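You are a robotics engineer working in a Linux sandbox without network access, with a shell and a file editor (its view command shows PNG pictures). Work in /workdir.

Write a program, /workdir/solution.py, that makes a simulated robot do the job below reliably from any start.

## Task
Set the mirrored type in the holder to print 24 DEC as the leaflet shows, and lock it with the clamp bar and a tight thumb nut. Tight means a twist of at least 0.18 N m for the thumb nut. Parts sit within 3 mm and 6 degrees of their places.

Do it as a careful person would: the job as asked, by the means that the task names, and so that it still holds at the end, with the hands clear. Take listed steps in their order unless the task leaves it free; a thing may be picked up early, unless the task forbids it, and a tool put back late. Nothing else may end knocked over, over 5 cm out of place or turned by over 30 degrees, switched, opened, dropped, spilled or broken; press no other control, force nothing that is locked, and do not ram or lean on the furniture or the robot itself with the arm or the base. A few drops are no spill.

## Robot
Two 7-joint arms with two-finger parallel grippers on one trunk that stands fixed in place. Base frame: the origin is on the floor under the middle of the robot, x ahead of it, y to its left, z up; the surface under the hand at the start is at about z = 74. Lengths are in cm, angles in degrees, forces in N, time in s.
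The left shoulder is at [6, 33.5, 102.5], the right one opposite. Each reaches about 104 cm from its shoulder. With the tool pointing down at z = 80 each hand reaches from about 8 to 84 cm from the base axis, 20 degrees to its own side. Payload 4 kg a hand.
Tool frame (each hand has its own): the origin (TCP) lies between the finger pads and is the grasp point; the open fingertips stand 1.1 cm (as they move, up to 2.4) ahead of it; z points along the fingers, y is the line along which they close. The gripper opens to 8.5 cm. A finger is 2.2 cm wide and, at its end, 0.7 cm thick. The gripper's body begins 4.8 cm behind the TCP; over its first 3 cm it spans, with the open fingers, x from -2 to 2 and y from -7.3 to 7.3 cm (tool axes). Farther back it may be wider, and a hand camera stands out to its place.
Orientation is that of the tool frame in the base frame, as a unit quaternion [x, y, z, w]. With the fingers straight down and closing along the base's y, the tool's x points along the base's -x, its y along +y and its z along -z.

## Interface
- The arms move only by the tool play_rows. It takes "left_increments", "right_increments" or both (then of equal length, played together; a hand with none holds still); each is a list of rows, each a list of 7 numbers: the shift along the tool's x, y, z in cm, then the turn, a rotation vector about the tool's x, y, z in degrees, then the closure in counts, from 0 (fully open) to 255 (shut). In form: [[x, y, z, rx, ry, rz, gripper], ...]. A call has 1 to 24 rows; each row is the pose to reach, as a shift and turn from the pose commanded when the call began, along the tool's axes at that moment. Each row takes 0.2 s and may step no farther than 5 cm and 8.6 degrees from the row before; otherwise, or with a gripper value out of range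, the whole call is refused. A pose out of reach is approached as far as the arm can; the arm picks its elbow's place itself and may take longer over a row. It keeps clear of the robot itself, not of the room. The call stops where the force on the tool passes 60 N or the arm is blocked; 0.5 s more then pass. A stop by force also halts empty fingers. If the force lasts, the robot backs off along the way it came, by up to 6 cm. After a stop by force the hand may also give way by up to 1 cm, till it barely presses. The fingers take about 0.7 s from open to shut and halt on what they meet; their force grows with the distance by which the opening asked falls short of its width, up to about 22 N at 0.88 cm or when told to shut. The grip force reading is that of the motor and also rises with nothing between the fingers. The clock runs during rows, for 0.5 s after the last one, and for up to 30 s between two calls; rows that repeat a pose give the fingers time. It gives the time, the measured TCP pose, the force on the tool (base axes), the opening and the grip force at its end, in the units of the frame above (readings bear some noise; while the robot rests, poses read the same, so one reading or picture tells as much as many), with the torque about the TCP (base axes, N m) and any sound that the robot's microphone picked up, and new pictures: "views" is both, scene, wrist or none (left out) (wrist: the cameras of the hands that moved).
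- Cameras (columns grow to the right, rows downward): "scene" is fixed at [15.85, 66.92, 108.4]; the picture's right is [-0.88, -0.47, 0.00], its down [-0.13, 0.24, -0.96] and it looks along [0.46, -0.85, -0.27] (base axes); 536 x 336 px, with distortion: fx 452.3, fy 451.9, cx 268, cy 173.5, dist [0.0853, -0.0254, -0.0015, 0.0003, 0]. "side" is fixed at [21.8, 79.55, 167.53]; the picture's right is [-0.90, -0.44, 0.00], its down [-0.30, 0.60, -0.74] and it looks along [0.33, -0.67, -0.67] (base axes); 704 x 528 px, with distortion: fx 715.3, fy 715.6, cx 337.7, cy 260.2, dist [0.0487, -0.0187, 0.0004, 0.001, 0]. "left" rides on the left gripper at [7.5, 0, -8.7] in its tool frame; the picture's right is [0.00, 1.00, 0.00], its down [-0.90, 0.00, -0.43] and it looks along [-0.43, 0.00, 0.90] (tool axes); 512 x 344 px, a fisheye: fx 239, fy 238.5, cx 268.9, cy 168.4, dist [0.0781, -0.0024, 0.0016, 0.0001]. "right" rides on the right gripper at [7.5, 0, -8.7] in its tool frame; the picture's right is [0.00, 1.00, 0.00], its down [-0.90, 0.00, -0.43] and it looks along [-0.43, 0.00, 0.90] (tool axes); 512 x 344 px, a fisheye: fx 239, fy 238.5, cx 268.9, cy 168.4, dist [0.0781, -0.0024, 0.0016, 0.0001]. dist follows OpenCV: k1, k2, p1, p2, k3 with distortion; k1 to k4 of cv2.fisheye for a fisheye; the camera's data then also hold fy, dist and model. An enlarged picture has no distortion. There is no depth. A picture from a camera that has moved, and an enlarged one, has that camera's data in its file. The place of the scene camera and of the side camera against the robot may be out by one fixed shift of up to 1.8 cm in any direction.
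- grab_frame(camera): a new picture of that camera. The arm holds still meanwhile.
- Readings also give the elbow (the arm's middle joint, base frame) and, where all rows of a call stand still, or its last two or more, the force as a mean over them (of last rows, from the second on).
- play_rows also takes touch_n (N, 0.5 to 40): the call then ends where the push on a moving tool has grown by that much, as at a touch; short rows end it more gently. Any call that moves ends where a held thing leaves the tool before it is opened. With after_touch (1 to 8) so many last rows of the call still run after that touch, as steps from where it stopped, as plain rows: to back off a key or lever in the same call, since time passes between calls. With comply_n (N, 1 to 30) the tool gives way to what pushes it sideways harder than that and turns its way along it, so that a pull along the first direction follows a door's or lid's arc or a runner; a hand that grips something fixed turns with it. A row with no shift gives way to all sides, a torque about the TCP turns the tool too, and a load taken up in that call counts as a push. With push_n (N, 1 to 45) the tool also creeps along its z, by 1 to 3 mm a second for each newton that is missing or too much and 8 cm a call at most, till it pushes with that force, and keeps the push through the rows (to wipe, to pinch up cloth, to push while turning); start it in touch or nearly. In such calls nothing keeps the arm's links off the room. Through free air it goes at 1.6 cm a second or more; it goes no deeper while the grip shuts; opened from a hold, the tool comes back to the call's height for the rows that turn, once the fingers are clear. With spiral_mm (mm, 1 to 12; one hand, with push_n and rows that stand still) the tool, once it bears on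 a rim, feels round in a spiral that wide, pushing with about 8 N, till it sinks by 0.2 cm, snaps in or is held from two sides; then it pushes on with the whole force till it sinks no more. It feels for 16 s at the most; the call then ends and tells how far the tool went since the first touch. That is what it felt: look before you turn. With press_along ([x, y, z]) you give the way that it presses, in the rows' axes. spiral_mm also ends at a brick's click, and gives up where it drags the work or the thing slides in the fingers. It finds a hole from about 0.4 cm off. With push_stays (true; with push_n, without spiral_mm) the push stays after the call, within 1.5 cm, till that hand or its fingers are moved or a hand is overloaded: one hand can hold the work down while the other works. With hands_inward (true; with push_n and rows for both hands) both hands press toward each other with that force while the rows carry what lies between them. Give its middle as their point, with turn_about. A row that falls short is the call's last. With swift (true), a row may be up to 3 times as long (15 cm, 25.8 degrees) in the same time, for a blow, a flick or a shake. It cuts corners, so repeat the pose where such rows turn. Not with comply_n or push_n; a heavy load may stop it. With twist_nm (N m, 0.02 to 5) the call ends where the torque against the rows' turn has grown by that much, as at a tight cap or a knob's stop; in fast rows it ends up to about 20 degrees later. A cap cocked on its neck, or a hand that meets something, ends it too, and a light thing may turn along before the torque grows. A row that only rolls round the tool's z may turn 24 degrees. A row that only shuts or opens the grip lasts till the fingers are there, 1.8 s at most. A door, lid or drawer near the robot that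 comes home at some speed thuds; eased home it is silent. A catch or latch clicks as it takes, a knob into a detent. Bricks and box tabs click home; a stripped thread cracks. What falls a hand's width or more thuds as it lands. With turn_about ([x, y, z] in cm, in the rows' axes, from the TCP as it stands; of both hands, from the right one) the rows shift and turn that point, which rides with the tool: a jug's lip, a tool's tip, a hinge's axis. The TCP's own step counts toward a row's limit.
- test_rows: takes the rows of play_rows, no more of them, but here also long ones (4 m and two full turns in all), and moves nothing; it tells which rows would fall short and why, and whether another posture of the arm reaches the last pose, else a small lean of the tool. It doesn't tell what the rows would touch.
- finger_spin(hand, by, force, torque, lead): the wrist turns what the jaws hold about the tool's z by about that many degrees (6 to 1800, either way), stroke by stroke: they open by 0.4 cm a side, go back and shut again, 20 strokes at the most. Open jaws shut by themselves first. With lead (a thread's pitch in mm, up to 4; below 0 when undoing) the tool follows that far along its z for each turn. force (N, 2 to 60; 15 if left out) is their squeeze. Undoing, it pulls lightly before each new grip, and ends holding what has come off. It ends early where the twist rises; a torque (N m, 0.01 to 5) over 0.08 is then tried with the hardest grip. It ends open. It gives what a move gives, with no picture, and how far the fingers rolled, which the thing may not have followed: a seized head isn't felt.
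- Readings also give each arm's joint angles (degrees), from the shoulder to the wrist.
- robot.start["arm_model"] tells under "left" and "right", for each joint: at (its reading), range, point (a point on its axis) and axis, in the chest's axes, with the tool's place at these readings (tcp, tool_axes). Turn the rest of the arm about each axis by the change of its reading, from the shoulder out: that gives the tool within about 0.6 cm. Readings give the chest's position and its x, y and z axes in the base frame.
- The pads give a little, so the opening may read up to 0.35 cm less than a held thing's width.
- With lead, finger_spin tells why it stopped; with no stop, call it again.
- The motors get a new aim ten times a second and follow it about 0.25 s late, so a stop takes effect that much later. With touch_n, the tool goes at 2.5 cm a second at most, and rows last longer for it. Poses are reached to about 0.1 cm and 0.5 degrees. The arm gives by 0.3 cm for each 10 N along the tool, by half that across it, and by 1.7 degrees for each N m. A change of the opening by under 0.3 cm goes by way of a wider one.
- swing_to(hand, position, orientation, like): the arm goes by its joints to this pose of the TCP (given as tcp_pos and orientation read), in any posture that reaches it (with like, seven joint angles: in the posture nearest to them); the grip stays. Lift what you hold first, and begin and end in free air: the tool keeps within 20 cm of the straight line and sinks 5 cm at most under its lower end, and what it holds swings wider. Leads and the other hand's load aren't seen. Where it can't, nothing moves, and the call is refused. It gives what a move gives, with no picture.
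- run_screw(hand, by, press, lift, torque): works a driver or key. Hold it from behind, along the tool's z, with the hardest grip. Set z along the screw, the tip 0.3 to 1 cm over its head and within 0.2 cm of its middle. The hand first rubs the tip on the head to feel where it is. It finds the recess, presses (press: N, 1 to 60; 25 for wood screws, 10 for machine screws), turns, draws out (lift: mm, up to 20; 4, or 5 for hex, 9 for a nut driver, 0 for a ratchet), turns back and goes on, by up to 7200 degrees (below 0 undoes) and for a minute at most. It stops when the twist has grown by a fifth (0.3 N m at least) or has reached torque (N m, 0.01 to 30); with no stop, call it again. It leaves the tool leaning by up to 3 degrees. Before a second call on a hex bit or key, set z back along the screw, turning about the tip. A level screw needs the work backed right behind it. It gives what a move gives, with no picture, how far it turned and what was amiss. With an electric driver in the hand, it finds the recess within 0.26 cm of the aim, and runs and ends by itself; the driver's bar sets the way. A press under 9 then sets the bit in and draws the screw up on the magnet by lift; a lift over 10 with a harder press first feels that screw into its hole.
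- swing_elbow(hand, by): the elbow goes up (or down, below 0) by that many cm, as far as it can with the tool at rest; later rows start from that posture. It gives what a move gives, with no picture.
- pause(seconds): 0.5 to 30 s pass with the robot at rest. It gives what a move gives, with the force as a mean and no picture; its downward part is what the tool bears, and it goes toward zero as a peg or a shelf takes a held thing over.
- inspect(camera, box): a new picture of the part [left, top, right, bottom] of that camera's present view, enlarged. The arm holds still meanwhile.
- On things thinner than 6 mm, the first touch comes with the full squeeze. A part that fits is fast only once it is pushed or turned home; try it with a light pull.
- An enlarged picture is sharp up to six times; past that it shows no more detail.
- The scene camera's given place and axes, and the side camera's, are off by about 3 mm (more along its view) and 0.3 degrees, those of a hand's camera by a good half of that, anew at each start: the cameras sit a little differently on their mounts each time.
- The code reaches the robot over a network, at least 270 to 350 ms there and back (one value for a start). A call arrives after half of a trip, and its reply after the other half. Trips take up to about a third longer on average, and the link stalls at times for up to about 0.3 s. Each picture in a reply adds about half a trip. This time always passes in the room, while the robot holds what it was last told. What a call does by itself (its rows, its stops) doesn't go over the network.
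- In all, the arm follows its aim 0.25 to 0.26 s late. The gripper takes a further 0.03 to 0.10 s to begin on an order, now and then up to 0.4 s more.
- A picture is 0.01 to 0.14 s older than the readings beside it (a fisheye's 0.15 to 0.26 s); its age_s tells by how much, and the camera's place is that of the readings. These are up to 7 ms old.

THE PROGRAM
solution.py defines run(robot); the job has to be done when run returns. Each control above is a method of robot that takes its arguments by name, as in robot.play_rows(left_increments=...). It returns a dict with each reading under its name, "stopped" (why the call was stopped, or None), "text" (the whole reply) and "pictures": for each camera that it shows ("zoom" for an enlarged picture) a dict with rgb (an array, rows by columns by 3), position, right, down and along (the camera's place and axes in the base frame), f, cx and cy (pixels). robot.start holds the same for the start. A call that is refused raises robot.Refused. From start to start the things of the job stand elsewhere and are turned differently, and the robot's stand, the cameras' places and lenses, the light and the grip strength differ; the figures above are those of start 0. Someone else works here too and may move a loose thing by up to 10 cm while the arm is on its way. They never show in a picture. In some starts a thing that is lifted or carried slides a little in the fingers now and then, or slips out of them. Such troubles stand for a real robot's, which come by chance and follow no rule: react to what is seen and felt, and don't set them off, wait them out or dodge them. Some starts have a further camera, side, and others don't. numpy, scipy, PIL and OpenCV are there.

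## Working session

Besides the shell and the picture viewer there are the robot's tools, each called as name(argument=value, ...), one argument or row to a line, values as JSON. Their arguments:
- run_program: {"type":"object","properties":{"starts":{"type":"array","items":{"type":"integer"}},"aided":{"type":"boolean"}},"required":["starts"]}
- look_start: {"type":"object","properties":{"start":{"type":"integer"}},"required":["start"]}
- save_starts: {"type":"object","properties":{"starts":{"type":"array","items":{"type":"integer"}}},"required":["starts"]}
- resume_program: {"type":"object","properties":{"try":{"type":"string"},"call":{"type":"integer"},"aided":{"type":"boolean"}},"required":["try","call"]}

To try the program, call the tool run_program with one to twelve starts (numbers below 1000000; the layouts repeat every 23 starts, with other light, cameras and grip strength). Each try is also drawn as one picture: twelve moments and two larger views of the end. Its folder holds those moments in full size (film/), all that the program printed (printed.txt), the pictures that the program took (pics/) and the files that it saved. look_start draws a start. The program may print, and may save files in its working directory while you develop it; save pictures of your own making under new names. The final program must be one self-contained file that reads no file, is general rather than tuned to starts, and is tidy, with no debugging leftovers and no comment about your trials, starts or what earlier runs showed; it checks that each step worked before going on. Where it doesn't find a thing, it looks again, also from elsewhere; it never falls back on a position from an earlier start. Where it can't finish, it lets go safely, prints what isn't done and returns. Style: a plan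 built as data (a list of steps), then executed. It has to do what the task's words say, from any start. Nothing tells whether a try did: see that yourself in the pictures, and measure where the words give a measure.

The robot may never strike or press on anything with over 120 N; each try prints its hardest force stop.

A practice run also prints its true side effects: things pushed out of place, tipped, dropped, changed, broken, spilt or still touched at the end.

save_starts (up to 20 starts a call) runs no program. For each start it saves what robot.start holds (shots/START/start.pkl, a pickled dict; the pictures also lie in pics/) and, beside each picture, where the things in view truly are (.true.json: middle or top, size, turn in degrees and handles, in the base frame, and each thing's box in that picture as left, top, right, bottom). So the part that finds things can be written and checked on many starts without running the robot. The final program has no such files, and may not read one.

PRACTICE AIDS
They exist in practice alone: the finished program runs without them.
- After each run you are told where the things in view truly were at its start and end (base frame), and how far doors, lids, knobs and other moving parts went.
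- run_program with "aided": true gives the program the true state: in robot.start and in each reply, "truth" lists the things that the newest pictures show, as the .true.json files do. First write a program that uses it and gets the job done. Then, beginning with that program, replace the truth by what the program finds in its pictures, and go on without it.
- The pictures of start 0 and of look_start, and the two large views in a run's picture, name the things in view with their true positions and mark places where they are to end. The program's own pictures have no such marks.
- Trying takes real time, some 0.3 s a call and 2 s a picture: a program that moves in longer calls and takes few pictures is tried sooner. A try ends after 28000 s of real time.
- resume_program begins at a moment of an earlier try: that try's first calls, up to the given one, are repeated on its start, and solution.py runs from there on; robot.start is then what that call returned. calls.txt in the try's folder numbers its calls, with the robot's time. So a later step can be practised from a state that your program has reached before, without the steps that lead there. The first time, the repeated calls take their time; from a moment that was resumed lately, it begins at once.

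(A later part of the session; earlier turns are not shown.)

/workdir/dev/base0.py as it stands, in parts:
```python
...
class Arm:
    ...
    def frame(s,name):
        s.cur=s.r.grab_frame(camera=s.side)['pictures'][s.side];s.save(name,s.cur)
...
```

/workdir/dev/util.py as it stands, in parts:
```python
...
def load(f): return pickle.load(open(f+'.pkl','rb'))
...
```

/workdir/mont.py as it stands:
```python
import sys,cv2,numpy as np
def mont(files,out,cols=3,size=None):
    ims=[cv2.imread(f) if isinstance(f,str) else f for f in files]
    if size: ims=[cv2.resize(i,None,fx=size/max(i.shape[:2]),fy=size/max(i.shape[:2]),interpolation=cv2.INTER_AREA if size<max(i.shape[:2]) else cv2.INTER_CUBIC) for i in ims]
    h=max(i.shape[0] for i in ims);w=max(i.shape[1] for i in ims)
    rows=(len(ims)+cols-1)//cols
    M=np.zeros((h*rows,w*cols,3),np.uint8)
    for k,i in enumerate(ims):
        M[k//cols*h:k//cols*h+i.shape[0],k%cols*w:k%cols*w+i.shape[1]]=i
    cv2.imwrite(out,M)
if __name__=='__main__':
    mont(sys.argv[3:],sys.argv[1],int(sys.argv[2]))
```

```bash
cd /workdir; mkdir -p src; cat > src/1_geometry.py <<'E'
"""Set the date type 24 DEC in its holder and lock it with the clamp bar and the thumb nut.

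Lengths are in cm and angles in degrees. A pose is a 4 x 4 matrix in the base frame.
"""
from collections import namedtuple
from functools import lru_cache
from itertools import product

import cv2
import numpy as np
from numpy.linalg import inv, norm
from scipy.spatial.transform import Rotation

X, Y, Z = np.eye(3)
TABLE = 74.0


class Trouble(Exception):
    """A step did not work."""


# ---------------------------------------------------------------- geometry

def shift(*offset):
    pose = np.eye(4)
    pose[:3, 3] = np.ravel(offset)
    return pose


def turn(rotvec):
    pose = np.eye(4)
    pose[:3, :3] = cv2.Rodrigues(np.radians(np.asarray(rotvec, float)))[0]
    return pose


def rotvec_of(pose):
    return Rotation.from_matrix(pose[:3, :3]).as_rotvec(degrees=True)


def carry(pose, points):
    return np.asarray(points) @ pose[:3, :3].T + pose[:3, 3]


def unit(v):
    return v / np.maximum(norm(v, axis=-1, keepdims=True), 1e-9)


def angle(a, b):
    return np.degrees(np.arccos(np.clip(unit(a) @ unit(b), -1, 1)))


def swing(a, b):
    """The rotation vector of the shortest turn that takes direction a to b."""
    return unit(np.cross(a, b)) * angle(a, b)


def heading(degrees, lean=90.0):
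    """The direction that leans this far from the vertical toward a compass heading."""
    a, b = np.radians([degrees, lean])
    return np.array([np.cos(a) * np.sin(b), np.sin(a) * np.sin(b), np.cos(b)])


def spin(pose):
    """A pose's turn alone."""
    return shift(-pose[:3, 3]) @ pose


def grid(*axes):
    return np.stack(np.meshgrid(*axes, indexing="ij"), -1).reshape(-1, len(axes))


def span(half, step):
    n = int(round(half / step))
    return np.arange(-n, n + 1) * step


E
cat > src/2_shapes.py <<'E'
# ---------------------------------------------------------------- shapes

PAINTS = ("beige", "red", "brass", "grey", "dark", "any")
Prism = namedtuple("Prism", "outline low high paint bevel", defaults=("any", 0.0))


def oblong(x0, x1, y0, y1):
    return np.array([[x0, y0], [x1, y0], [x1, y1], [x0, y1]], float)


def polygon(x, y, radius, corners=12):
    a = (np.arange(corners) + 0.5) * 2 * np.pi / corners
    return np.c_[x + radius * np.cos(a), y + radius * np.sin(a)]


def stroke(a, b, radius):
    a, b = np.array(a), np.array(b)
    arc = np.arctan2(*(b - a)[::-1]) + np.radians([-90, -45, 0, 45, 90])
    cap = radius * np.c_[np.cos(arc), np.sin(arc)]
    return np.vstack([b + cap, a - cap])


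class Solid:
    """A union of convex prisms."""

    def __init__(self, prisms):
        self.prisms = prisms
        self.corners = [np.array([[*p, z] for z in (q.low, q.high) for p in q.outline]) for q in prisms]
        self.planes = np.zeros((len(prisms), max(len(q.outline) for q in prisms) + 2, 4))
        for planes, q in zip(self.planes, prisms):
            along = unit(np.roll(q.outline, -1, 0) - q.outline)
            out = np.c_[along[:, 1], -along[:, 0], 0 * along[:, 0]]
            planes[:] = 0, 0, 1, -q.high
            planes[-1] = 0, 0, -1, q.low
            planes[:len(out)] = np.c_[out, -(out[:, :2] * q.outline).sum(1)]
        self.hull = np.vstack(self.corners)
        self.middle = (self.hull.min(0) + self.hull.max(0)) / 2
        self.radius = norm(self.hull - self.middle, axis=1).max()

    def _heights(self, points):
        flat = self.planes.reshape(-1, 4)
        return (points @ flat[:, :3].T + flat[:, 3]).reshape(len(points), *self.planes.shape[:2])

    def gaps(self, points):
        """How far each point lies outside each prism."""
        return self._heights(points).max(2)

    def hides(self, points, eye):
        start = self._heights(points)
        rate = self._heights(eye[None]) - start
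        crossing = -start / np.where(abs(rate) < 1e-9, 1e-9, rate)
        enter = np.where(rate < 0, crossing, 0).max(2)
        leave = np.where(rate >= 0, crossing, 1).min(2)
        return (enter < leave).any(1)

    def rims(self, pitch):
        """Points along all edges, with the normals of the two faces that meet there."""
        rows = []
        for index, (q, planes, corners) in enumerate(zip(self.prisms, self.planes, self.corners)):
            n = len(q.outline)
            for i in range(n):
                j, side = (i + 1) % n, planes[i, :3]
                for a, b, other in ((i, j, -Z), (n + i, n + j, Z), (j, n + j, planes[j, :3])):
                    count = max(1, round(norm(corners[b] - corners[a]) / pitch))
                    for t in (np.arange(count) + 0.5) / count:
                        rows.append([*(corners[a] + t * (corners[b] - corners[a])), *side, *other, index])
        rows = np.array(rows)
        return rows[:, :3], rows[:, 3:6], rows[:, 6:9], rows[:, 9].astype(int)


class Shape(Solid):
    """A solid with the edges and the painted spots by which it is told in a picture."""

    def __init__(self, prisms, pitch):
        super().__init__(prisms)
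        paints = np.array([PAINTS.index(q.paint) for q in prisms])
        points, first, second, owner = self.rims(pitch)
        self.smooth = (first * second).sum(1) > 0.6
        bare, real = [], np.zeros(len(points), bool)
        for face, other in ((first, second), (second, first)):
            over = self.gaps(points + 0.01 * (face + other))
            under = self.gaps(points + 0.01 * (other - face)).min(1)
            bare.append(self.gaps(points + 0.01 * (face - other * ~self.smooth[:, None])).min(1) > 0)
            other_paint = (over.min(1) < 0) & (paints[over.argmin(1)] != paints[owner])
            real |= bare[-1] & (other_paint | (over.min(1) > 0) & ((under > 0) | self.smooth))
        self.points, self.smooth = points[real], self.smooth[real]
        self.normals = np.stack([first, second], 1)[real]
        self.bare = np.stack(bare, 1)[real]
        self.bevel = np.array([q.bevel for q in prisms])[owner][real]
        self.spots, self.spot_normals, self.spot_paints = self._spots(paints, pitch)

    def _spots(self, paints, pitch):
        rows, rng = [], np.random.default_rng(0)
        for q, planes, corners, paint in zip(self.prisms, self.planes, self.corners, paints):
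            n = len(q.outline)
            faces = [(corners[[i, (i + 1) % n, n + (i + 1) % n, n + i]], planes[i, :3]) for i in range(n)]
            for face, normal in faces + [(corners[:n], -Z), (corners[n:], Z)]:
                middle = face.mean(0)
                a, b = face - middle, np.roll(face, -1, 0) - middle
                areas = norm(np.cross(a, b), axis=1) / 2
                count = int(areas.sum() / pitch ** 2 * (1.0 if q.paint == "red" else 0.5) + 0.3)
                k = rng.choice(len(face), count, p=areas / areas.sum())
                t, r = rng.random((2, count, 1))
                spots = middle + 0.9 * np.sqrt(r) * (t * a[k] + (1 - t) * b[k]) + 0.01 * normal
                rows += [[*p, *normal, paint] for p in spots if q.paint != "any"]
        rows = np.array(rows).reshape(-1, 7)
        rows = rows[self.gaps(rows[:, :3]).min(1) > 0]
        return rows[:, :3], rows[:, 3:6], rows[:, 6].astype(int)

    def edges_from(self, eye):
        """The edge points that show from this eye, and the edges' directions."""
        sight = unit(eye - self.points)
        facing = np.einsum("ijk,ik->ij", self.normals, sight)
        outline = facing.prod(1) < 0
        shown = ((facing > 0.05) & self.bare).any(1) & (outline | ~self.smooth)
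        normals, sight, facing = self.normals[shown], sight[shown], facing[shown]
        along, corner = unit(np.cross(normals[:, 0], normals[:, 1])), normals.sum(1)
        grazing = unit(np.cross(along, sight))
        grazing *= np.sign((grazing * corner).sum(1))[:, None]
        bulge = np.where(outline[shown, None], grazing, unit(corner))
        points = self.points[shown] + self.bevel[shown, None] * (bulge - corner)
        lifted = self.points[shown] + 0.02 * ((facing > 0)[:, :, None] * normals).sum(1)
        free = ~self.hides(lifted, eye)
        return points[free], along[free]

    def spots_from(self, eye):
        shown = (unit(eye - self.spots) * self.spot_normals).sum(1) > 0.2
        shown[shown] = ~self.hides(self.spots[shown], eye)
        return self.spots[shown], self.spot_paints[shown]


E
cat > src/3_parts.py <<'E'
# The mirrored glyphs as lines, seen from above with the block's foot at the top.
GLYPHS = {
    "2": [[(0.6, 0.58), (0.36, 0.92), (-0.3, 0.92), (-0.6, 0.58), (-0.6, 0.2), (0.6, -0.72), (0.6, -0.92),
           (-0.6, -0.92)]],
    "4": [[(-0.37, -0.92), (-0.37, 0.92), (0.6, -0.35), (-0.65, -0.35)]],
    "5": [[(-0.58, 0.92), (0.48, 0.92), (0.53, 0.18), (-0.27, 0.18), (-0.6, -0.12), (-0.6, -0.6), (-0.27, -0.92),
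           (0.33, -0.92), (0.6, -0.68)]],
    "6": [[(-0.48, 0.92), (0.12, 0.92), (0.6, 0.35), (0.6, -0.6), (0.27, -0.92), (-0.27, -0.92), (-0.6, -0.6),
           (-0.6, -0.18), (-0.27, 0.12), (0.6, 0.12)]],
    "A": [[(-0.6, -0.92), (0, 0.92), (0.6, -0.92)], [(-0.4, -0.4), (0.4, -0.4)]],
    "C": [[(-0.6, 0.63), (-0.27, 0.92), (0.26, 0.92), (0.6, 0.5), (0.6, -0.5), (0.26, -0.92), (-0.27, -0.92),
           (-0.6, -0.63)]],
    "D": [[(0.6, 0.92), (-0.05, 0.92), (-0.6, 0.45), (-0.6, -0.45), (-0.05, -0.92), (0.6, -0.92), (0.6, 0.92)]],
    "E": [[(-0.6, 0.92), (0.6, 0.92), (0.6, -0.92), (-0.6, -0.92)], [(0.6, 0), (-0.36, 0)]],
    "N": [[(-0.6, 0.92), (-0.6, -0.92), (0.6, 0.92), (0.6, -0.92)]],
}
E
cat > src/4_vision.py <<'E'
# ---------------------------------------------------------------- vision

class View:
    """An undistorted picture with its camera."""

    def __init__(self, picture, camera, white):
        self.camera = camera
        self.f, self.centre = picture["f"], np.array([picture["cx"], picture["cy"]])
        self.size = np.array(picture["rgb"].shape[1::-1])
        light = np.log(cv2.GaussianBlur(picture["rgb"].astype(np.float32), (0, 0), 1.0) + 12)
        r, g, b = cv2.split(light - np.log(white + 12).astype(np.float32))
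        self.tones = cv2.merge([g, 2 * (r - g), 2 * (g - b)])
        self.free = np.ones(g.shape, np.uint8)

    def project(self, points):
        local = carry(inv(self.camera), points)
        return self.f * local[..., :2] / np.maximum(local[..., 2:], 0.1) + self.centre

    def shows(self, pixels):
        cell = np.clip(np.round(pixels).astype(int), 0, self.size - 1)
        return ((pixels > 3) & (pixels < self.size - 4)).all(-1) & (self.free[cell[..., 1], cell[..., 0]] > 0)


def sample(image, pixels):
    pixels = np.asarray(pixels, np.float32)
    return cv2.remap(image, pixels[..., 0], pixels[..., 1], cv2.INTER_LINEAR, borderMode=cv2.BORDER_REPLICATE)


Match = namedtuple("Match", "points pull miss weight")


def match_edges(shape, pose, view, reach):
    """For each edge point in sight: how far off the nearest edge in the picture is, and along what direction."""
    eye = view.camera[:3, 3]
    points, along = shape.edges_from(carry(inv(pose), eye))
    points, along = carry(pose, points), along @ pose[:3, :3].T
    shown = view.shows(view.project(points))
    points, along = points[shown], along[shown]
    if not len(points):
        return Match(points, points, np.zeros(0), np.zeros(0))
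    pixels = view.project(points)
    pull = unit(np.cross(along, points - eye))
    across = unit(pull @ view.camera[:3, :2])
    scale = ((view.project(points + 0.01 * pull) - pixels) * across).sum(1) / 0.01
    steps = span(np.ceil(reach * scale.max()) + 2, 1.0)
    line = pixels[:, None] + steps[:, None] * across[:, None]
    aside = 2 * across[:, None, ::-1] * [1, -1]
    profile = sum(sample(view.tones, line + k * aside) for k in (-1, 0, 1)) / 3
    slope = norm(np.gradient(profile, axis=1), axis=2) * view.shows(line)
    left, mid, right = slope[:, :-2], slope[:, 1:-1], slope[:, 2:]
    offset = (steps[1:-1] + 0.5 * (left - right) / np.minimum(left - 2 * mid + right, -1e-9)) / scale[:, None]
    strength = mid ** 2 / (mid ** 2 + 0.015 ** 2) * ((mid >= left) & (mid > right))
    appeal = strength * mid ** 0.5 * np.exp(-1.5 * np.minimum(offset / reach, 9) ** 2)
    best = np.arange(len(points)), appeal.argmax(1)
    return Match(points, pull, np.clip(offset[best], -2 * reach, 2 * reach), strength[best] * (appeal[best] > 0))


def levers(match, origin):
    """How a small shift and a small turn about the origin move each edge point along its pull."""
    return np.c_[match.pull, np.cross(match.points - origin, match.pull)]


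def robust_step(rows, miss, weight, reach, stiffness, strain):
    step = np.zeros(rows.shape[1])
    for _ in range(4):
        w = weight / (1 + ((miss - rows @ step) / (0.4 * reach)) ** 2) ** 2
        step = np.linalg.solve((rows.T * w) @ rows + stiffness + 0.3 * np.eye(len(step)),
                               (rows.T * w) @ miss - stiffness @ strain)
    return step


def nudged(pose, step, origin):
    return shift(origin + step[:3]) @ turn(np.degrees(step[3:])) @ shift(-origin) @ pose


E
cat > dev/geo.py <<'E'
import sys,pickle,glob;sys.path.insert(0,'/workdir')
for f in sorted(glob.glob('/workdir/src/[1-4]*.py')): exec(open(f).read())
from mont import mont
R='/workdir/runs/005_start0/'
def loadv(n,side):
    p=pickle.load(open(R+n+'.pkl','rb'));C=np.eye(4);C[:3]=np.c_[p['right'],p['down'],p['along'],p['position']]
    u,_,vt=np.linalg.svd(C[:3,:3]);C[:3,:3]=u@vt
    v=View(p,C,np.array([120,118,107.]));v.given=C;v.rgb=p['rgb'];v.side=side;v.name=n;return v
def draw(v,shape,pose,reach=.1,crop=None):
    im=np.ascontiguousarray(np.clip((v.rgb[:,:,::-1]/255.)**.7*270,0,255).astype('u1'))
    m=match_edges(shape,pose,v,reach)
    for p,e,w in zip(v.project(m.points),m.miss,m.weight):
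        cv2.circle(im,tuple(int(round(x*8)) for x in p),8,(0,255,0) if abs(e)<.03 and w>.5 else (0,0,255) if w>.5 else (255,0,0),-1,cv2.LINE_AA,3)
    return im
def block(g,d):
    pr=[Prism(oblong(-d['w']/2,d['w']/2,-d['l']/2,d['l']/2),0,d['h'] if g else d['hs'],'beige',d['bev']),Prism(oblong(-d['fw']/2,d['fw']/2,d['l']/2-.2,d['fy']),0,d['fh'],'beige',d['bev'])]
    if g: pr+=[Prism(stroke(a,b,d['r']),d['h'],3.0,'red') for ln in GLYPHS[g] for a,b in zip(ln,ln[1:])]
    return Shape(pr,.15)
def holder(d):
    L=d['L']/2;H=d['H']
    pr=[Prism(oblong(-L,L,d['y0'],d['y1']),0,H,'dark'),Prism(oblong(-L,L,d['y2'],d['y3']),0,H,'dark'),
        Prism(oblong(-L,-d['c'],d['y1'],d['y2']),0,H,'dark'),Prism(oblong(d['c'],L,d['y1'],d['y2']),0,H,'dark'),
        Prism(oblong(-d['c'],d['c'],d['y1'],d['y2']),0,d['F'],'dark'),Prism(oblong(-d['ex'],d['ex'],d['ey0'],d['ey1']),0,d['eh'],'dark'),
        Prism(polygon(0,0,d['sr']),H,d['sh'],'any')]+[Prism(polygon(s*d['px'],0,d['pr']),H,d['ph'],'any') for s in(-1,1)]
    return Shape(pr,.25)
def nut(d): return Shape([Prism(polygon(0,0,d['nr']),d['nz'],2.7,'red',.03),Prism(polygon(0,0,d['cr']),0,d['nz'],'any')],.15)
def bar(d): return Shape([Prism(oblong(-d['bl']/2,d['bl']/2,-d['bw']/2,d['bw']/2),0,d['bh'],'brass')],.25)
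E
cat > dev/geo1.py <<'E'
exec(open('/workdir/dev/geo.py').read())
D=dict(w=2.2,l=2.4,h=2.8,hs=2.4,fw=2.05,fy=1.8,fh=1.0,bev=.07,r=.15,L=16,H=2.5,y0=-5.62,y1=-4.6,y2=-1.25,y3=1.77,c=6.87,F=1.6,ex=10.3,ey0=-3.6,ey1=-1.0,eh=.3,sr=.3,sh=4.7,px=5,pr=.28,ph=3.15,nr=1.4,nz=1.2,cr=.75,bl=13.2,bw=3.8,bh=1.1)
obj={}
def add(n,mk,pose,names,side): obj[n]=[mk,pose,[loadv(k,side) for k in names]]
add('H',holder,shift(61.45,2.55,74)@turn([0,0,-90]),['H0','H1','H2','H7','H8','Hs0','Hs1','Hs2','Hs7','Hs8','H4'],0)
T={'c':(68.1,12.4,74,-170),'d':(47.1,17.6,74,-71),'e':(50.8,2.2,74,38),'a':(55.3,21.5,74.6,-88),'n':(55.3,33.5,74.6,-87),'2_':(61.5,-13.7,74.6,80),'4_':(42.3,-14.7,74,86),'5_':(55.3,-16.5,74.6,-87),'6_':(61.9,-25.5,74.6,-85)}
for n,(x,y,z,a) in T.items():
    add(n,lambda d,g=n[0].upper():block(g,d),shift(x,y,z)@turn([0,0,a])@shift(0,-.3,0),[n+k for k in '012'],int('_' in n))
add('nut',nut,shift(74.5,5.9,74)@turn([0,0,170+15]),['nut0','nut1','nut2'],0)
add('bar',bar,shift(74,-17.4,74)@turn([0,0,96]),['bar_0','bar_1','bar_2'],1)
fix=[np.eye(4),np.eye(4)]
names=list(obj);N=6*len(names)+12
shapes={n:o[0](D) for n,o in obj.items()}
for reach in (.4,.4,.3,.3,.2,.2,.15,.1,.1,.07,.07):
    rows=[];miss=[];w=[]
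    for i,n in enumerate(names):
        for v in obj[n][2]:
            v.camera=v.given@fix[v.side];m=match_edges(shapes[n],obj[n][1],v,reach);J=np.zeros((len(m.miss),N))
            J[:,12+6*i:18+6*i]=levers(m,obj[n][1][:3,3]);Lc=-levers(m,v.camera[:3,3]);Rc=v.camera[:3,:3]
            J[:,6*v.side:6*v.side+6]=np.c_[Lc[:,:3]@Rc,Lc[:,3:]@Rc];rows.append(J);miss.append(m.miss);w.append(m.weight)
    rows=np.vstack(rows);miss=np.concatenate(miss);w=np.concatenate(w)
    st=robust_step(rows,miss,w,reach,np.zeros((N,N)),np.zeros(N))
    for s in(0,1): fix[s]=fix[s]@shift(st[6*s:6*s+3])@turn(np.degrees(st[6*s+3:6*s+6]))
    for i,n in enumerate(names): obj[n][1]=nudged(obj[n][1],st[12+6*i:18+6*i],obj[n][1][:3,3])
    print(reach,np.median(abs(miss)).round(3),[(f[:3,3].round(2),rotvec_of(f).round(2)) for f in fix])
for n in names: print(n,carry(obj[n][1],[0,0,0] if n in('H','bar','nut') else [0,.3,1.5]).round(2),rotvec_of(obj[n][1]).round(1),'tilt',angle(obj[n][1][:3,2],Z).round(1))
ims=[draw(obj[n][2][k],shapes[n],obj[n][1]) for n,k in [('H',3),('H',4),('H',6),('e',2),('2_',1),('nut',1)]]
mont(ims,'/workdir/tmp/a.png',3)
pickle.dump((fix,{n:o[1] for n,o in obj.items()}),open('/workdir/tmp/geo.pkl','wb'))
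E
time python3 dev/geo1.py
```

```text
0.4 0.119 [(array([-0.04,  0.18, -0.15]), array([-0.26, -0.07,  0.04])), (array([-0.34, -0.04, -0.25]), array([-0.17,  1.39,  0.16]))]
0.4 0.037 [(array([-0.05,  0.27, -0.2 ]), array([-0.17, -0.07,  0.11])), (array([-0.04,  0.12, -0.12]), array([0.29, 0.66, 0.16]))]
0.3 0.022 [(array([-0.06,  0.28, -0.18]), array([-0.11, -0.06,  0.11])), (array([ 0.04,  0.13, -0.07]), array([0.37, 0.43, 0.12]))]
0.3 0.02 [(array([-0.07,  0.28, -0.17]), array([-0.1 , -0.03,  0.1 ])), (array([ 0.06,  0.13, -0.06]), array([0.38, 0.36, 0.1 ]))]
0.2 0.018 [(array([-0.08,  0.27, -0.13]), array([-0.09, -0.01,  0.1 ])), (array([ 0.06,  0.08, -0.06]), array([0.24, 0.35, 0.1 ]))]
0.2 0.016 [(array([-0.08,  0.27, -0.13]), array([-0.09, -0.01,  0.09])), (array([ 0.06,  0.06, -0.07]), array([0.18, 0.34, 0.1 ]))]
0.15 0.015 [(array([-0.09,  0.25, -0.12]), array([-0.11,  0.01,  0.08])), (array([ 0.08,  0.02, -0.06]), array([0.08, 0.3 , 0.08]))]
0.1 0.013 [(array([-0.11,  0.23, -0.11]), array([-0.15,  0.06,  0.08])), (array([ 0.1 ,  0.  , -0.05]), array([0.04, 0.23, 0.05]))]
0.1 0.013 [(array([-0.11,  0.23, -0.11]), array([-0.15,  0.08,  0.08])), (array([ 0.11, -0.01, -0.05]), array([0.02, 0.2 , 0.04]))]
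0.07 0.013 [(array([-0.11,  0.23, -0.11]), array([-0.17,  0.09,  0.08])), (array([ 0.13, -0.02, -0.03]), array([0.01, 0.14, 0.02]))]
0.07 0.012 [(array([-0.11,  0.23, -0.11]), array([-0.17,  0.09,  0.08])), (array([ 0.15, -0.02, -0.03]), array([0.01, 0.09, 0.01]))]
H [61.66  2.51 74.23] [  0.3  -0.2 -90. ] tilt 0.3
c [68.09 12.42 75.67] [ 2.000e-01  1.000e-01 -1.701e+02] tilt 0.1
d [47.05 17.57 75.67] [  6.3   8.  -70.8] tilt 9.6
e [50.69  2.25 75.65] [ 0.4 -0.3 37.9] tilt 0.5
a [55.25 21.52 76.25] [  0.3   0.2 -87.8] tilt 0.3
n [55.22 33.52 76.27] [  0.5   0.1 -86.9] tilt 0.5
2_ [ 61.57 -13.75  76.16] [-0.3  0.2 80.2] tilt 0.4
4_ [ 42.42 -14.73  75.55] [ 0.1  0.1 86.2] tilt 0.1
5_ [ 55.36 -16.56  76.17] [ -0.2  -0.3 -87.4] tilt 0.4
6_ [ 61.98 -25.56  76.16] [  0.   -0.1 -85.2] tilt 0.1
nut [74.45  5.88 74.18] [   0.7   -1.4 -174.5] tilt 1.1
bar [ 74.1  -17.5   74.01] [ 0.4  0.3 96.4] tilt 0.4
real	0m10.610s
user	0m9.228s
sys	0m0.756s
```

View /workdir/tmp/a.png

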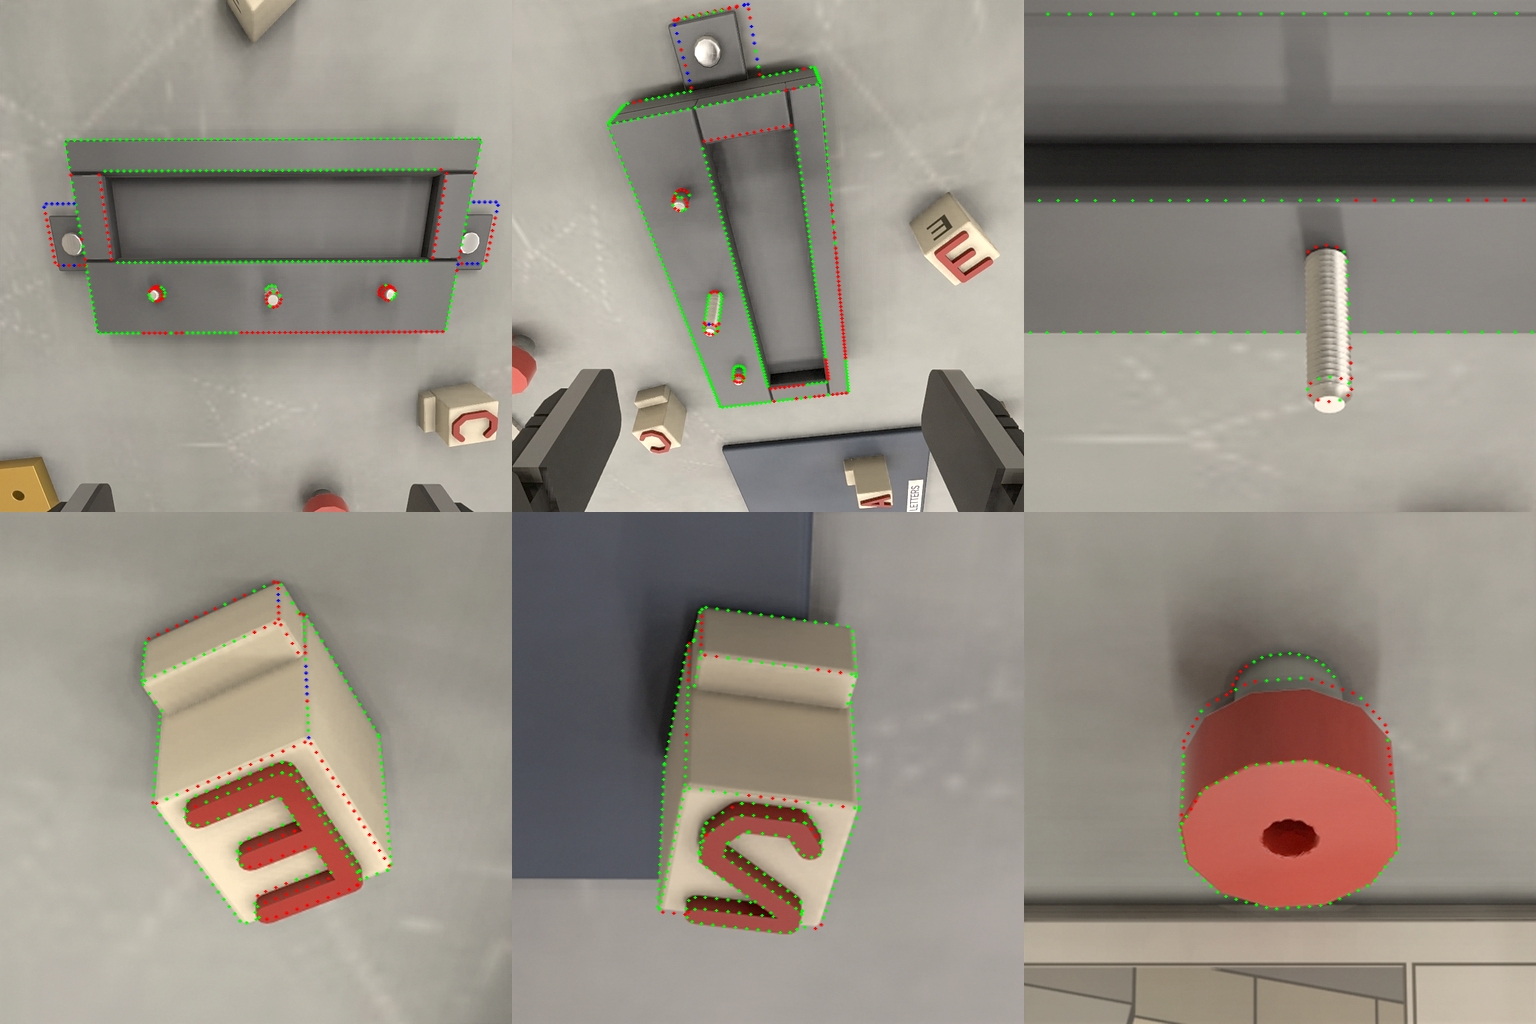

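```bash
cd /workdir; python3 - <<'E'
import re
s=open('src/2_shapes.py').read()
s=s.replace('''        self.bevel = np.array([q.bevel for q in prisms])[owner][real]
''','''        self.bevel = np.array([q.bevel for q in prisms])[owner][real]
        self.red = (paints == PAINTS.index("red"))[owner][real]
''')
a=s.index('    def edges_from');b=s.index('    def spots_from')
s=s[:a]+'''    def edges_from(self, eye):
        """The edge points that show from this eye, their outward directions, and which of them border red."""
        sight = unit(eye - self.points)
        facing = np.einsum("ijk,ik->ij", self.normals, sight)
        outline = facing.prod(1) < 0
        shown = ((facing > 0.02) & self.bare).any(1) & (outline | ~(self.smooth | self.red))
        normals, sight, facing = self.normals[shown], sight[shown], facing[shown]
        corner = normals.sum(1)
        outward = unit(np.cross(np.cross(normals[:, 0], normals[:, 1]), sight))
        outward[(outward * corner).sum(1) < 0] *= -1
        bulge = np.where(outline[shown, None], outward, unit(corner))
        points = self.points[shown] + self.bevel[shown, None] * (bulge - corner)
        free = ~self.hides(self.points[shown] + 0.02 * ((facing > 0)[:, :, None] * normals).sum(1), eye)
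        return points[free], outward[free], self.red[shown][free]

'''+s[b:]
open('src/2_shapes.py','w').write(s)
s=open('src/4_vision.py').read()
a=s.index('    eye = view.camera[:3, 3]');b=s.index('def levers')
s=s[:a]+'''    points, pull, red = shape.edges_from(carry(inv(pose), view.camera[:3, 3]))
    points, pull = carry(pose, points), pull @ pose[:3, :3].T
    pixels = view.project(points)
    shown = view.shows(pixels)
    points, pull, red, pixels = points[shown], pull[shown], red[shown], pixels[shown]
    if not len(points):
        return Match(points, pull, np.zeros(0), np.zeros(0))
    across = unit(pull @ view.camera[:3, :2])
    scale = ((view.project(points + 0.01 * pull) - pixels) * across).sum(1) / 0.01
    steps = span(np.ceil(reach * scale.max()) + 2, 1.0)
    line = pixels[:, None] + steps[:, None] * across[:, None]
    aside = 2 * across[:, None, ::-1] * [1, -1]
    profile = sum(sample(view.tones, line + k * aside) for k in (-1, 0, 1)) / 3
    change, near_red = np.gradient(profile, axis=1), sample(view.near_red, line)
    slope = np.where(red[:, None], np.maximum(-change[..., 1], 0) * near_red, norm(change, axis=2) * (1 - near_red))
    left, mid, right = slope[:, :-2], slope[:, 1:-1], slope[:, 2:]
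    offset = (steps[1:-1] + 0.5 * (left - right) / np.minimum(left - 2 * mid + right, -1e-9)) / scale[:, None]
    strength = mid ** 2 / (mid ** 2 + 0.015 ** 2) * ((mid >= left) & (mid > right) & view.shows(line[:, 1:-1]))
    appeal = strength * mid ** 0.5 * np.exp(-1.5 * np.minimum(abs(offset) / reach, 4) ** 2)
    best = np.arange(len(points)), appeal.argmax(1)
    return Match(points, pull, np.clip(offset[best], -2 * reach, 2 * reach), strength[best])


'''+s[b:]
s=s.replace('''        self.free =''','''        red = (r - g > 0.45) & (g - b < 0.45)
        self.near_red = cv2.dilate(red.astype(np.float32), np.ones((7, 7)))
        self.free =''')
open('src/4_vision.py','w').write(s)
s=open('dev/geo1.py').read()
a=s.index('for reach in (.4');b=s.index('for n in names: print')
s=s[:a]+'''
PRI=float(sys.argv[1])
z0={n:o[1][2,3] for n,o in obj.items()}
def gn(reach):
    rows=[];miss=[];w=[];K=np.zeros(N);strain=np.zeros(N)
    for i,n in enumerate(names):
        for v in obj[n][2]:
            v.camera=v.given@fix[v.side];m=match_edges(shapes[n],obj[n][1],v,reach);J=np.zeros((len(m.miss),N))
            J[:,12+6*i:18+6*i]=levers(m,obj[n][1][:3,3]);Lc=-levers(m,v.camera[:3,3]);Rc=v.camera[:3,:3]
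            J[:,6*v.side:6*v.side+6]=np.c_[Lc[:,:3]@Rc,Lc[:,3:]@Rc];rows.append(J);miss.append(m.miss);w.append(m.weight)
        K[14+6*i:17+6*i]=np.array([1e3,1e5,1e5])*PRI;strain[14+6*i]=obj[n][1][2,3]-z0[n];strain[15+6*i:17+6*i]=np.radians(swing(Z,obj[n][1][:3,2]))[:2]
    rows=np.vstack(rows);miss=np.concatenate(miss);w=np.concatenate(w)
    st=robust_step(rows,miss,w,reach,np.diag(K),strain)
    for s in(0,1): fix[s]=fix[s]@shift(st[6*s:6*s+3])@turn(np.degrees(st[6*s+3:6*s+6]))
    for i,n in enumerate(names): obj[n][1]=nudged(obj[n][1],st[12+6*i:18+6*i],obj[n][1][:3,3])
    return np.median(abs(miss)).round(4),[(f[:3,3].round(2),rotvec_of(f).round(2)) for f in fix]
def cost(d,ns):
    c=[]
    for n in ns:
        sh=obj[n][0](d)
        for v in obj[n][2]:
            m=match_edges(sh,obj[n][1],v,.1);c.append(m.weight/(1+(m.miss/.025)**2))
    return np.concatenate(c).mean()
D.update(ey0=-3.1,ey1=-.75,nz=1.35,ex=10.1)
groups=[(['c','e','2_','4_','5_'],'w l h fw fy fh bev r'),(['H'],'L H y0 y1 y2 y3 c F ex ey0 ey1 eh sr sh px pr ph'),(['nut'],'nr nz cr'),(['bar'],'bl bw bh')]
for reach in (.4,.4,.3,.3,.2,.2,.15,.1,.1,.07): r=gn(reach)
print(r)
for sweep,dl in enumerate([.05,.03,.02,.01,.01]):
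    for ns,ks in groups:
        for k in ks.split():
            opts=[0,-dl,dl]+([-2*dl,2*dl] if len(ns)==1 else [])
            D[k]=round(D[k]+opts[int(np.argmax([cost({**D,k:max(D[k]+o,0.001)},ns) for o in opts]))],3)
    shapes={n:o[0](D) for n,o in obj.items()}
    for reach in (.1,.07,.07):r=gn(reach)
    print(r,D)
'''+s[b:]
open('dev/geo1.py','w').write(s)
E
time python3 dev/geo1.py 1
```

```text
(np.float64(0.0142), [(array([-0.04,  0.19,  0.13]), array([ 0.06, -0.12,  0.06])), (array([ 0.1 , -0.16,  0.02]), array([-0.29,  0.23,  0.04]))])
(np.float64(0.0123), [(array([-0.04,  0.19,  0.13]), array([ 0.05, -0.14,  0.04])), (array([ 0.11, -0.14,  0.05]), array([-0.24,  0.21,  0.02]))]) {'w': 2.2, 'l': 2.4, 'h': 2.8, 'hs': 2.4, 'fw': 2.1, 'fy': 1.8, 'fh': 0.95, 'bev': 0.12, 'r': 0.15, 'L': 16, 'H': 2.5, 'y0': -5.62, 'y1': -4.6, 'y2': -1.25, 'y3': 1.77, 'c': 6.82, 'F': 1.6, 'ex': 10.2, 'ey0': -3.1, 'ey1': -0.75, 'eh': 0.25, 'sr': 0.3, 'sh': 4.7, 'px': 5, 'pr': 0.28, 'ph': 3.05, 'nr': 1.4, 'nz': 1.45, 'cr': 0.7, 'bl': 13.1, 'bw': 3.8, 'bh': 1.1}
(np.float64(0.0118), [(array([-0.05,  0.17,  0.13]), array([-0.  , -0.1 ,  0.06])), (array([ 0.11, -0.15,  0.05]), array([-0.25,  0.2 ,  0.02]))]) {'w': 2.2, 'l': 2.4, 'h': 2.8, 'hs': 2.4, 'fw': 2.1, 'fy': 1.8, 'fh': 0.92, 'bev': 0.12, 'r': 0.15, 'L': 15.97, 'H': 2.53, 'y0': -5.62, 'y1': -4.6, 'y2': -1.25, 'y3': 1.77, 'c': 6.79, 'F': 1.6, 'ex': 10.2, 'ey0': -3.1, 'ey1': -0.75, 'eh': 0.25, 'sr': 0.3, 'sh': 4.73, 'px': 5, 'pr': 0.31, 'ph': 2.99, 'nr': 1.4, 'nz': 1.45, 'cr': 0.67, 'bl': 13.1, 'bw': 3.8, 'bh': 1.1}
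(np.float64(0.0116), [(array([-0.06,  0.16,  0.12]), array([-0.05, -0.08,  0.07])), (array([ 0.11, -0.17,  0.05]), array([-0.32,  0.21,  0.02]))]) {'w': 2.2, 'l': 2.4, 'h': 2.8, 'hs': 2.4, 'fw': 2.1, 'fy': 1.8, 'fh': 0.92, 'bev': 0.12, 'r': 0.15, 'L': 15.95, 'H': 2.55, 'y0': -5.62, 'y1': -4.6, 'y2': -1.25, 'y3': 1.77, 'c': 6.77, 'F': 1.6, 'ex': 10.2, 'ey0': -3.1, 'ey1': -0.75, 'eh': 0.25, 'sr': 0.3, 'sh': 4.73, 'px': 5.02, 'pr': 0.33, 'ph': 3.03, 'nr': 1.4, 'nz': 1.45, 'cr': 0.69, 'bl': 13.1, 'bw': 3.8, 'bh': 1.08}
(np.float64(0.0114), [(array([-0.06,  0.14,  0.11]), array([-0.08, -0.06,  0.07])), (array([ 0.12, -0.15,  0.05]), array([-0.26,  0.18,  0.02]))]) {'w': 2.21, 'l': 2.4, 'h': 2.79, 'hs': 2.4, 'fw': 2.11, 'fy': 1.8, 'fh': 0.92, 'bev': 0.11, 'r': 0.15, 'L': 15.93, 'H': 2.56, 'y0': -5.62, 'y1': -4.6, 'y2': -1.25, 'y3': 1.77, 'c': 6.78, 'F': 1.6, 'ex': 10.2, 'ey0': -3.1, 'ey1': -0.75, 'eh': 0.26, 'sr': 0.3, 'sh': 4.74, 'px': 5.02, 'pr': 0.32, 'ph': 3.05, 'nr': 1.4, 'nz': 1.45, 'cr': 0.69, 'bl': 13.11, 'bw': 3.79, 'bh': 1.07}
(np.float64(0.0114), [(array([-0.06,  0.14,  0.11]), array([-0.09, -0.06,  0.08])), (array([ 0.1 , -0.13,  0.06]), array([-0.21,  0.24,  0.04]))]) {'w': 2.2, 'l': 2.4, 'h': 2.79, 'hs': 2.4, 'fw': 2.1, 'fy': 1.8, 'fh': 0.92, 'bev': 0.1, 'r': 0.15, 'L': 15.93, 'H': 2.56, 'y0': -5.62, 'y1': -4.6, 'y2': -1.25, 'y3': 1.77, 'c': 6.78, 'F': 1.6, 'ex': 10.2, 'ey0': -3.1, 'ey1': -0.75, 'eh': 0.26, 'sr': 0.3, 'sh': 4.74, 'px': 5.03, 'pr': 0.32, 'ph': 3.07, 'nr': 1.4, 'nz': 1.45, 'cr': 0.69, 'bl': 13.12, 'bw': 3.78, 'bh': 1.06}
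H [61.64  2.5  74.  ] [ -0.    0.  -90.1] tilt 0.0
c [68.1  12.42 75.5 ] [   0.    -0.  -170.1] tilt 0.0
d [47.   17.65 75.5 ] [  0.   0. -71.] tilt 0.0
e [50.68  2.24 75.5 ] [ 0.  -0.  37.9] tilt 0.0
a [55.25 21.52 76.1 ] [  0.    0.  -87.9] tilt 0.0
n [55.23 33.51 76.1 ] [  0.   0. -87.] tilt 0.0
2_ [ 61.58 -13.75  76.1 ] [-0.   0.  80.2] tilt 0.0
4_ [ 42.42 -14.74  75.5 ] [ 0.   0.  86.1] tilt 0.0
5_ [ 55.37 -16.56  76.1 ] [  0.  -0. -87.] tilt 0.0
6_ [ 61.98 -25.55  76.1 ] [  0.    0.  -84.9] tilt 0.0
nut [74.43  5.92 74.  ] [   0.    -0.  -174.8] tilt 0.0
bar [ 74.11 -17.48  74.  ] [ 0.   0.  96.3] tilt 0.0
real	2m33.300s
user	3m47.180s
sys	0m1.048s
```

View /workdir/tmp/a.png

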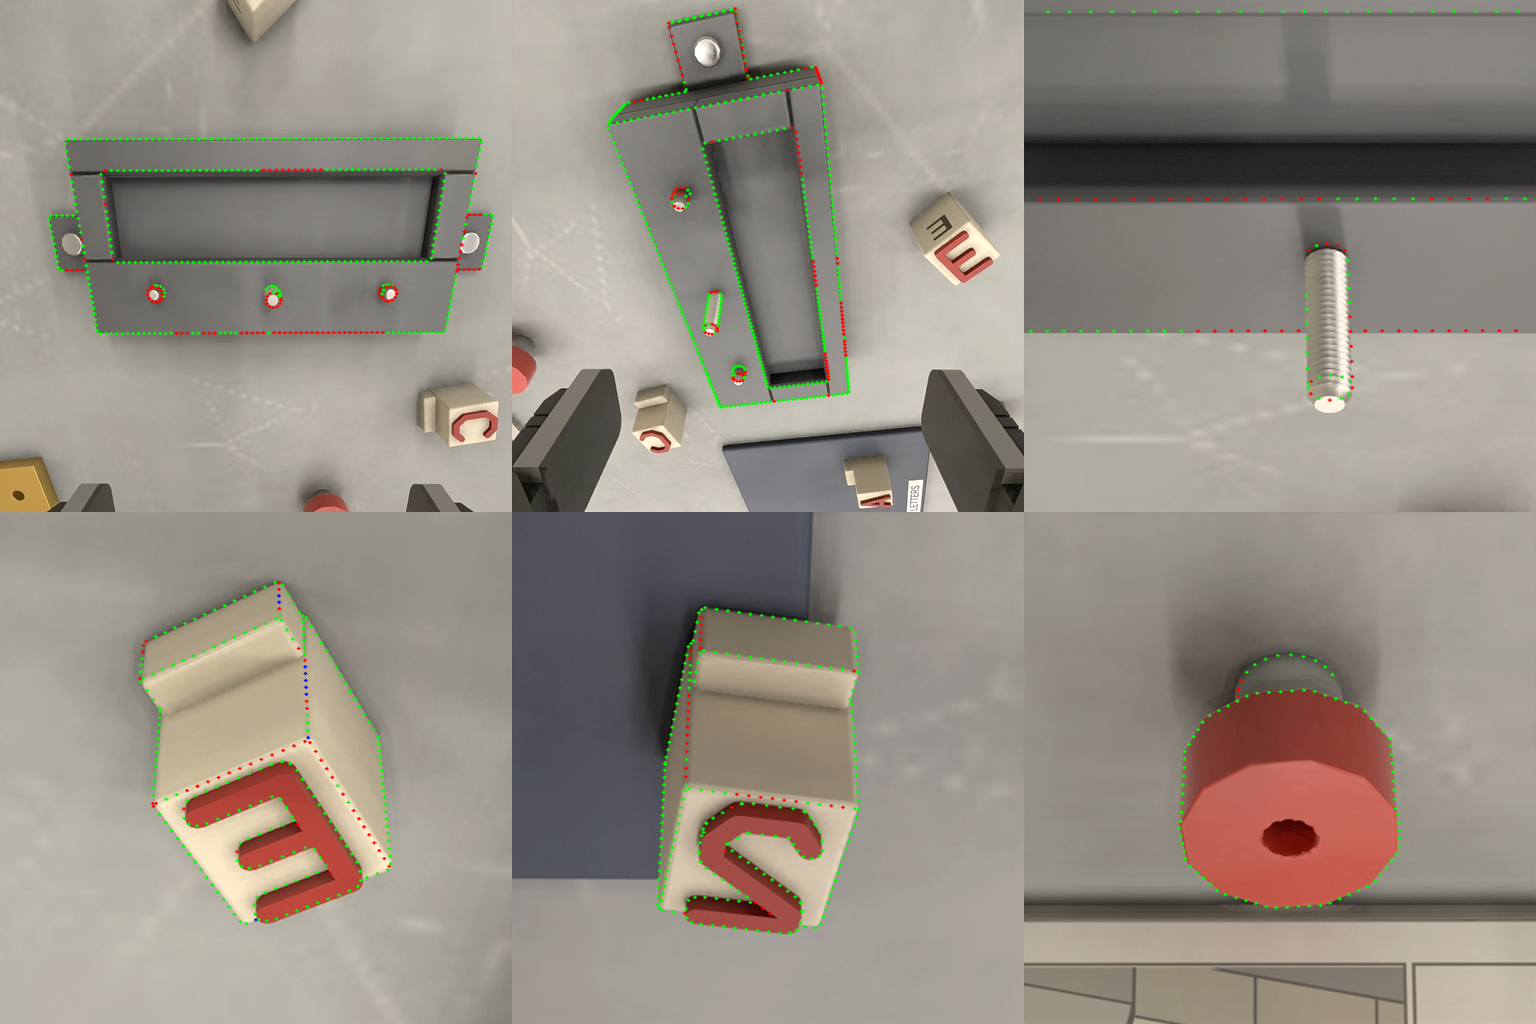

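```bash
cd /workdir; cat > dev/t.py <<'E'
exec(open('/workdir/dev/geo.py').read())
fix,P=pickle.load(open('/workdir/tmp/geo.pkl','rb'))
def rectv(v,pose,z,hw,hh,s):
    g=grid(span(hh,1/s)[::-1],span(hw,1/s))[:,::-1];px=v.project(carry(pose,np.c_[g,np.full(len(g),z)])).reshape(len(span(hh,1/s)),-1,2)
    return sample(v.rgb,px)
ims=[]
for n in ['bar_0','bar_1']:
    v=loadv(n,1);v.camera=v.given@fix[1];im=rectv(v,P['bar'],1.08,7,2.3,100);ims.append(im[:,:,::-1])
    m=(im[...,0]<95).astype('u1');k,l,st,c=cv2.connectedComponentsWithStats(m)
    for i in range(1,k):
        if 500<st[i,4]<8000: print(n,(c[i]-[700,230])/100,st[i,2:4]/100)
mont(ims,'tmp/a.png',1)
v=loadv('Hs1',0);v.camera=v.given@fix[0]
zs=np.arange(2.7,4.6,.002);pr=sample(v.rgb,v.project(carry(P['H'],np.c_[0*zs,0*zs-.29,zs]))[None])[0].astype(float).mean(1);pr-=pr.mean()
fs=np.arange(5,20,.02);print('pitch',1/fs[np.argmax([abs((pr*np.exp(2j*np.pi*f*zs)).sum()) for f in fs])])
v=loadv('nut0',0);v.camera=v.given@fix[0];im=rectv(v,P['nut'],2.7,1.6,1.6,100);m=(im[...,0]<120).astype('u1');k,l,st,c=cv2.connectedComponentsWithStats(m);print([((c[i]-160)/100,st[i,2:4]/100) for i in range(1,k) if 500<st[i,4]<8000])
E
python3 dev/t.py
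```

```text
bar_0 [-4.99261271e+00 -1.50276826e-03] [0.7  0.71]
bar_0 [-0.01950833 -0.00104679] [0.69 0.69]
bar_0 [ 4.96236433 -0.00573493] [0.7  0.68]
bar_0 [1.44114723 2.00753346] [0.9  0.19]
bar_1 [-4.97933775 -0.01085074] [0.71 0.73]
bar_1 [-0.00613227 -0.01227483] [0.71 0.71]
bar_1 [ 4.97847105 -0.01461579] [0.71 0.69]
pitch 0.09980039920159788
[(array([1.43760248, 0.7169441 ]), array([0.7 , 2.47])), (array([0.03078498, 0.03444255]), array([0.68, 0.69]))]
```

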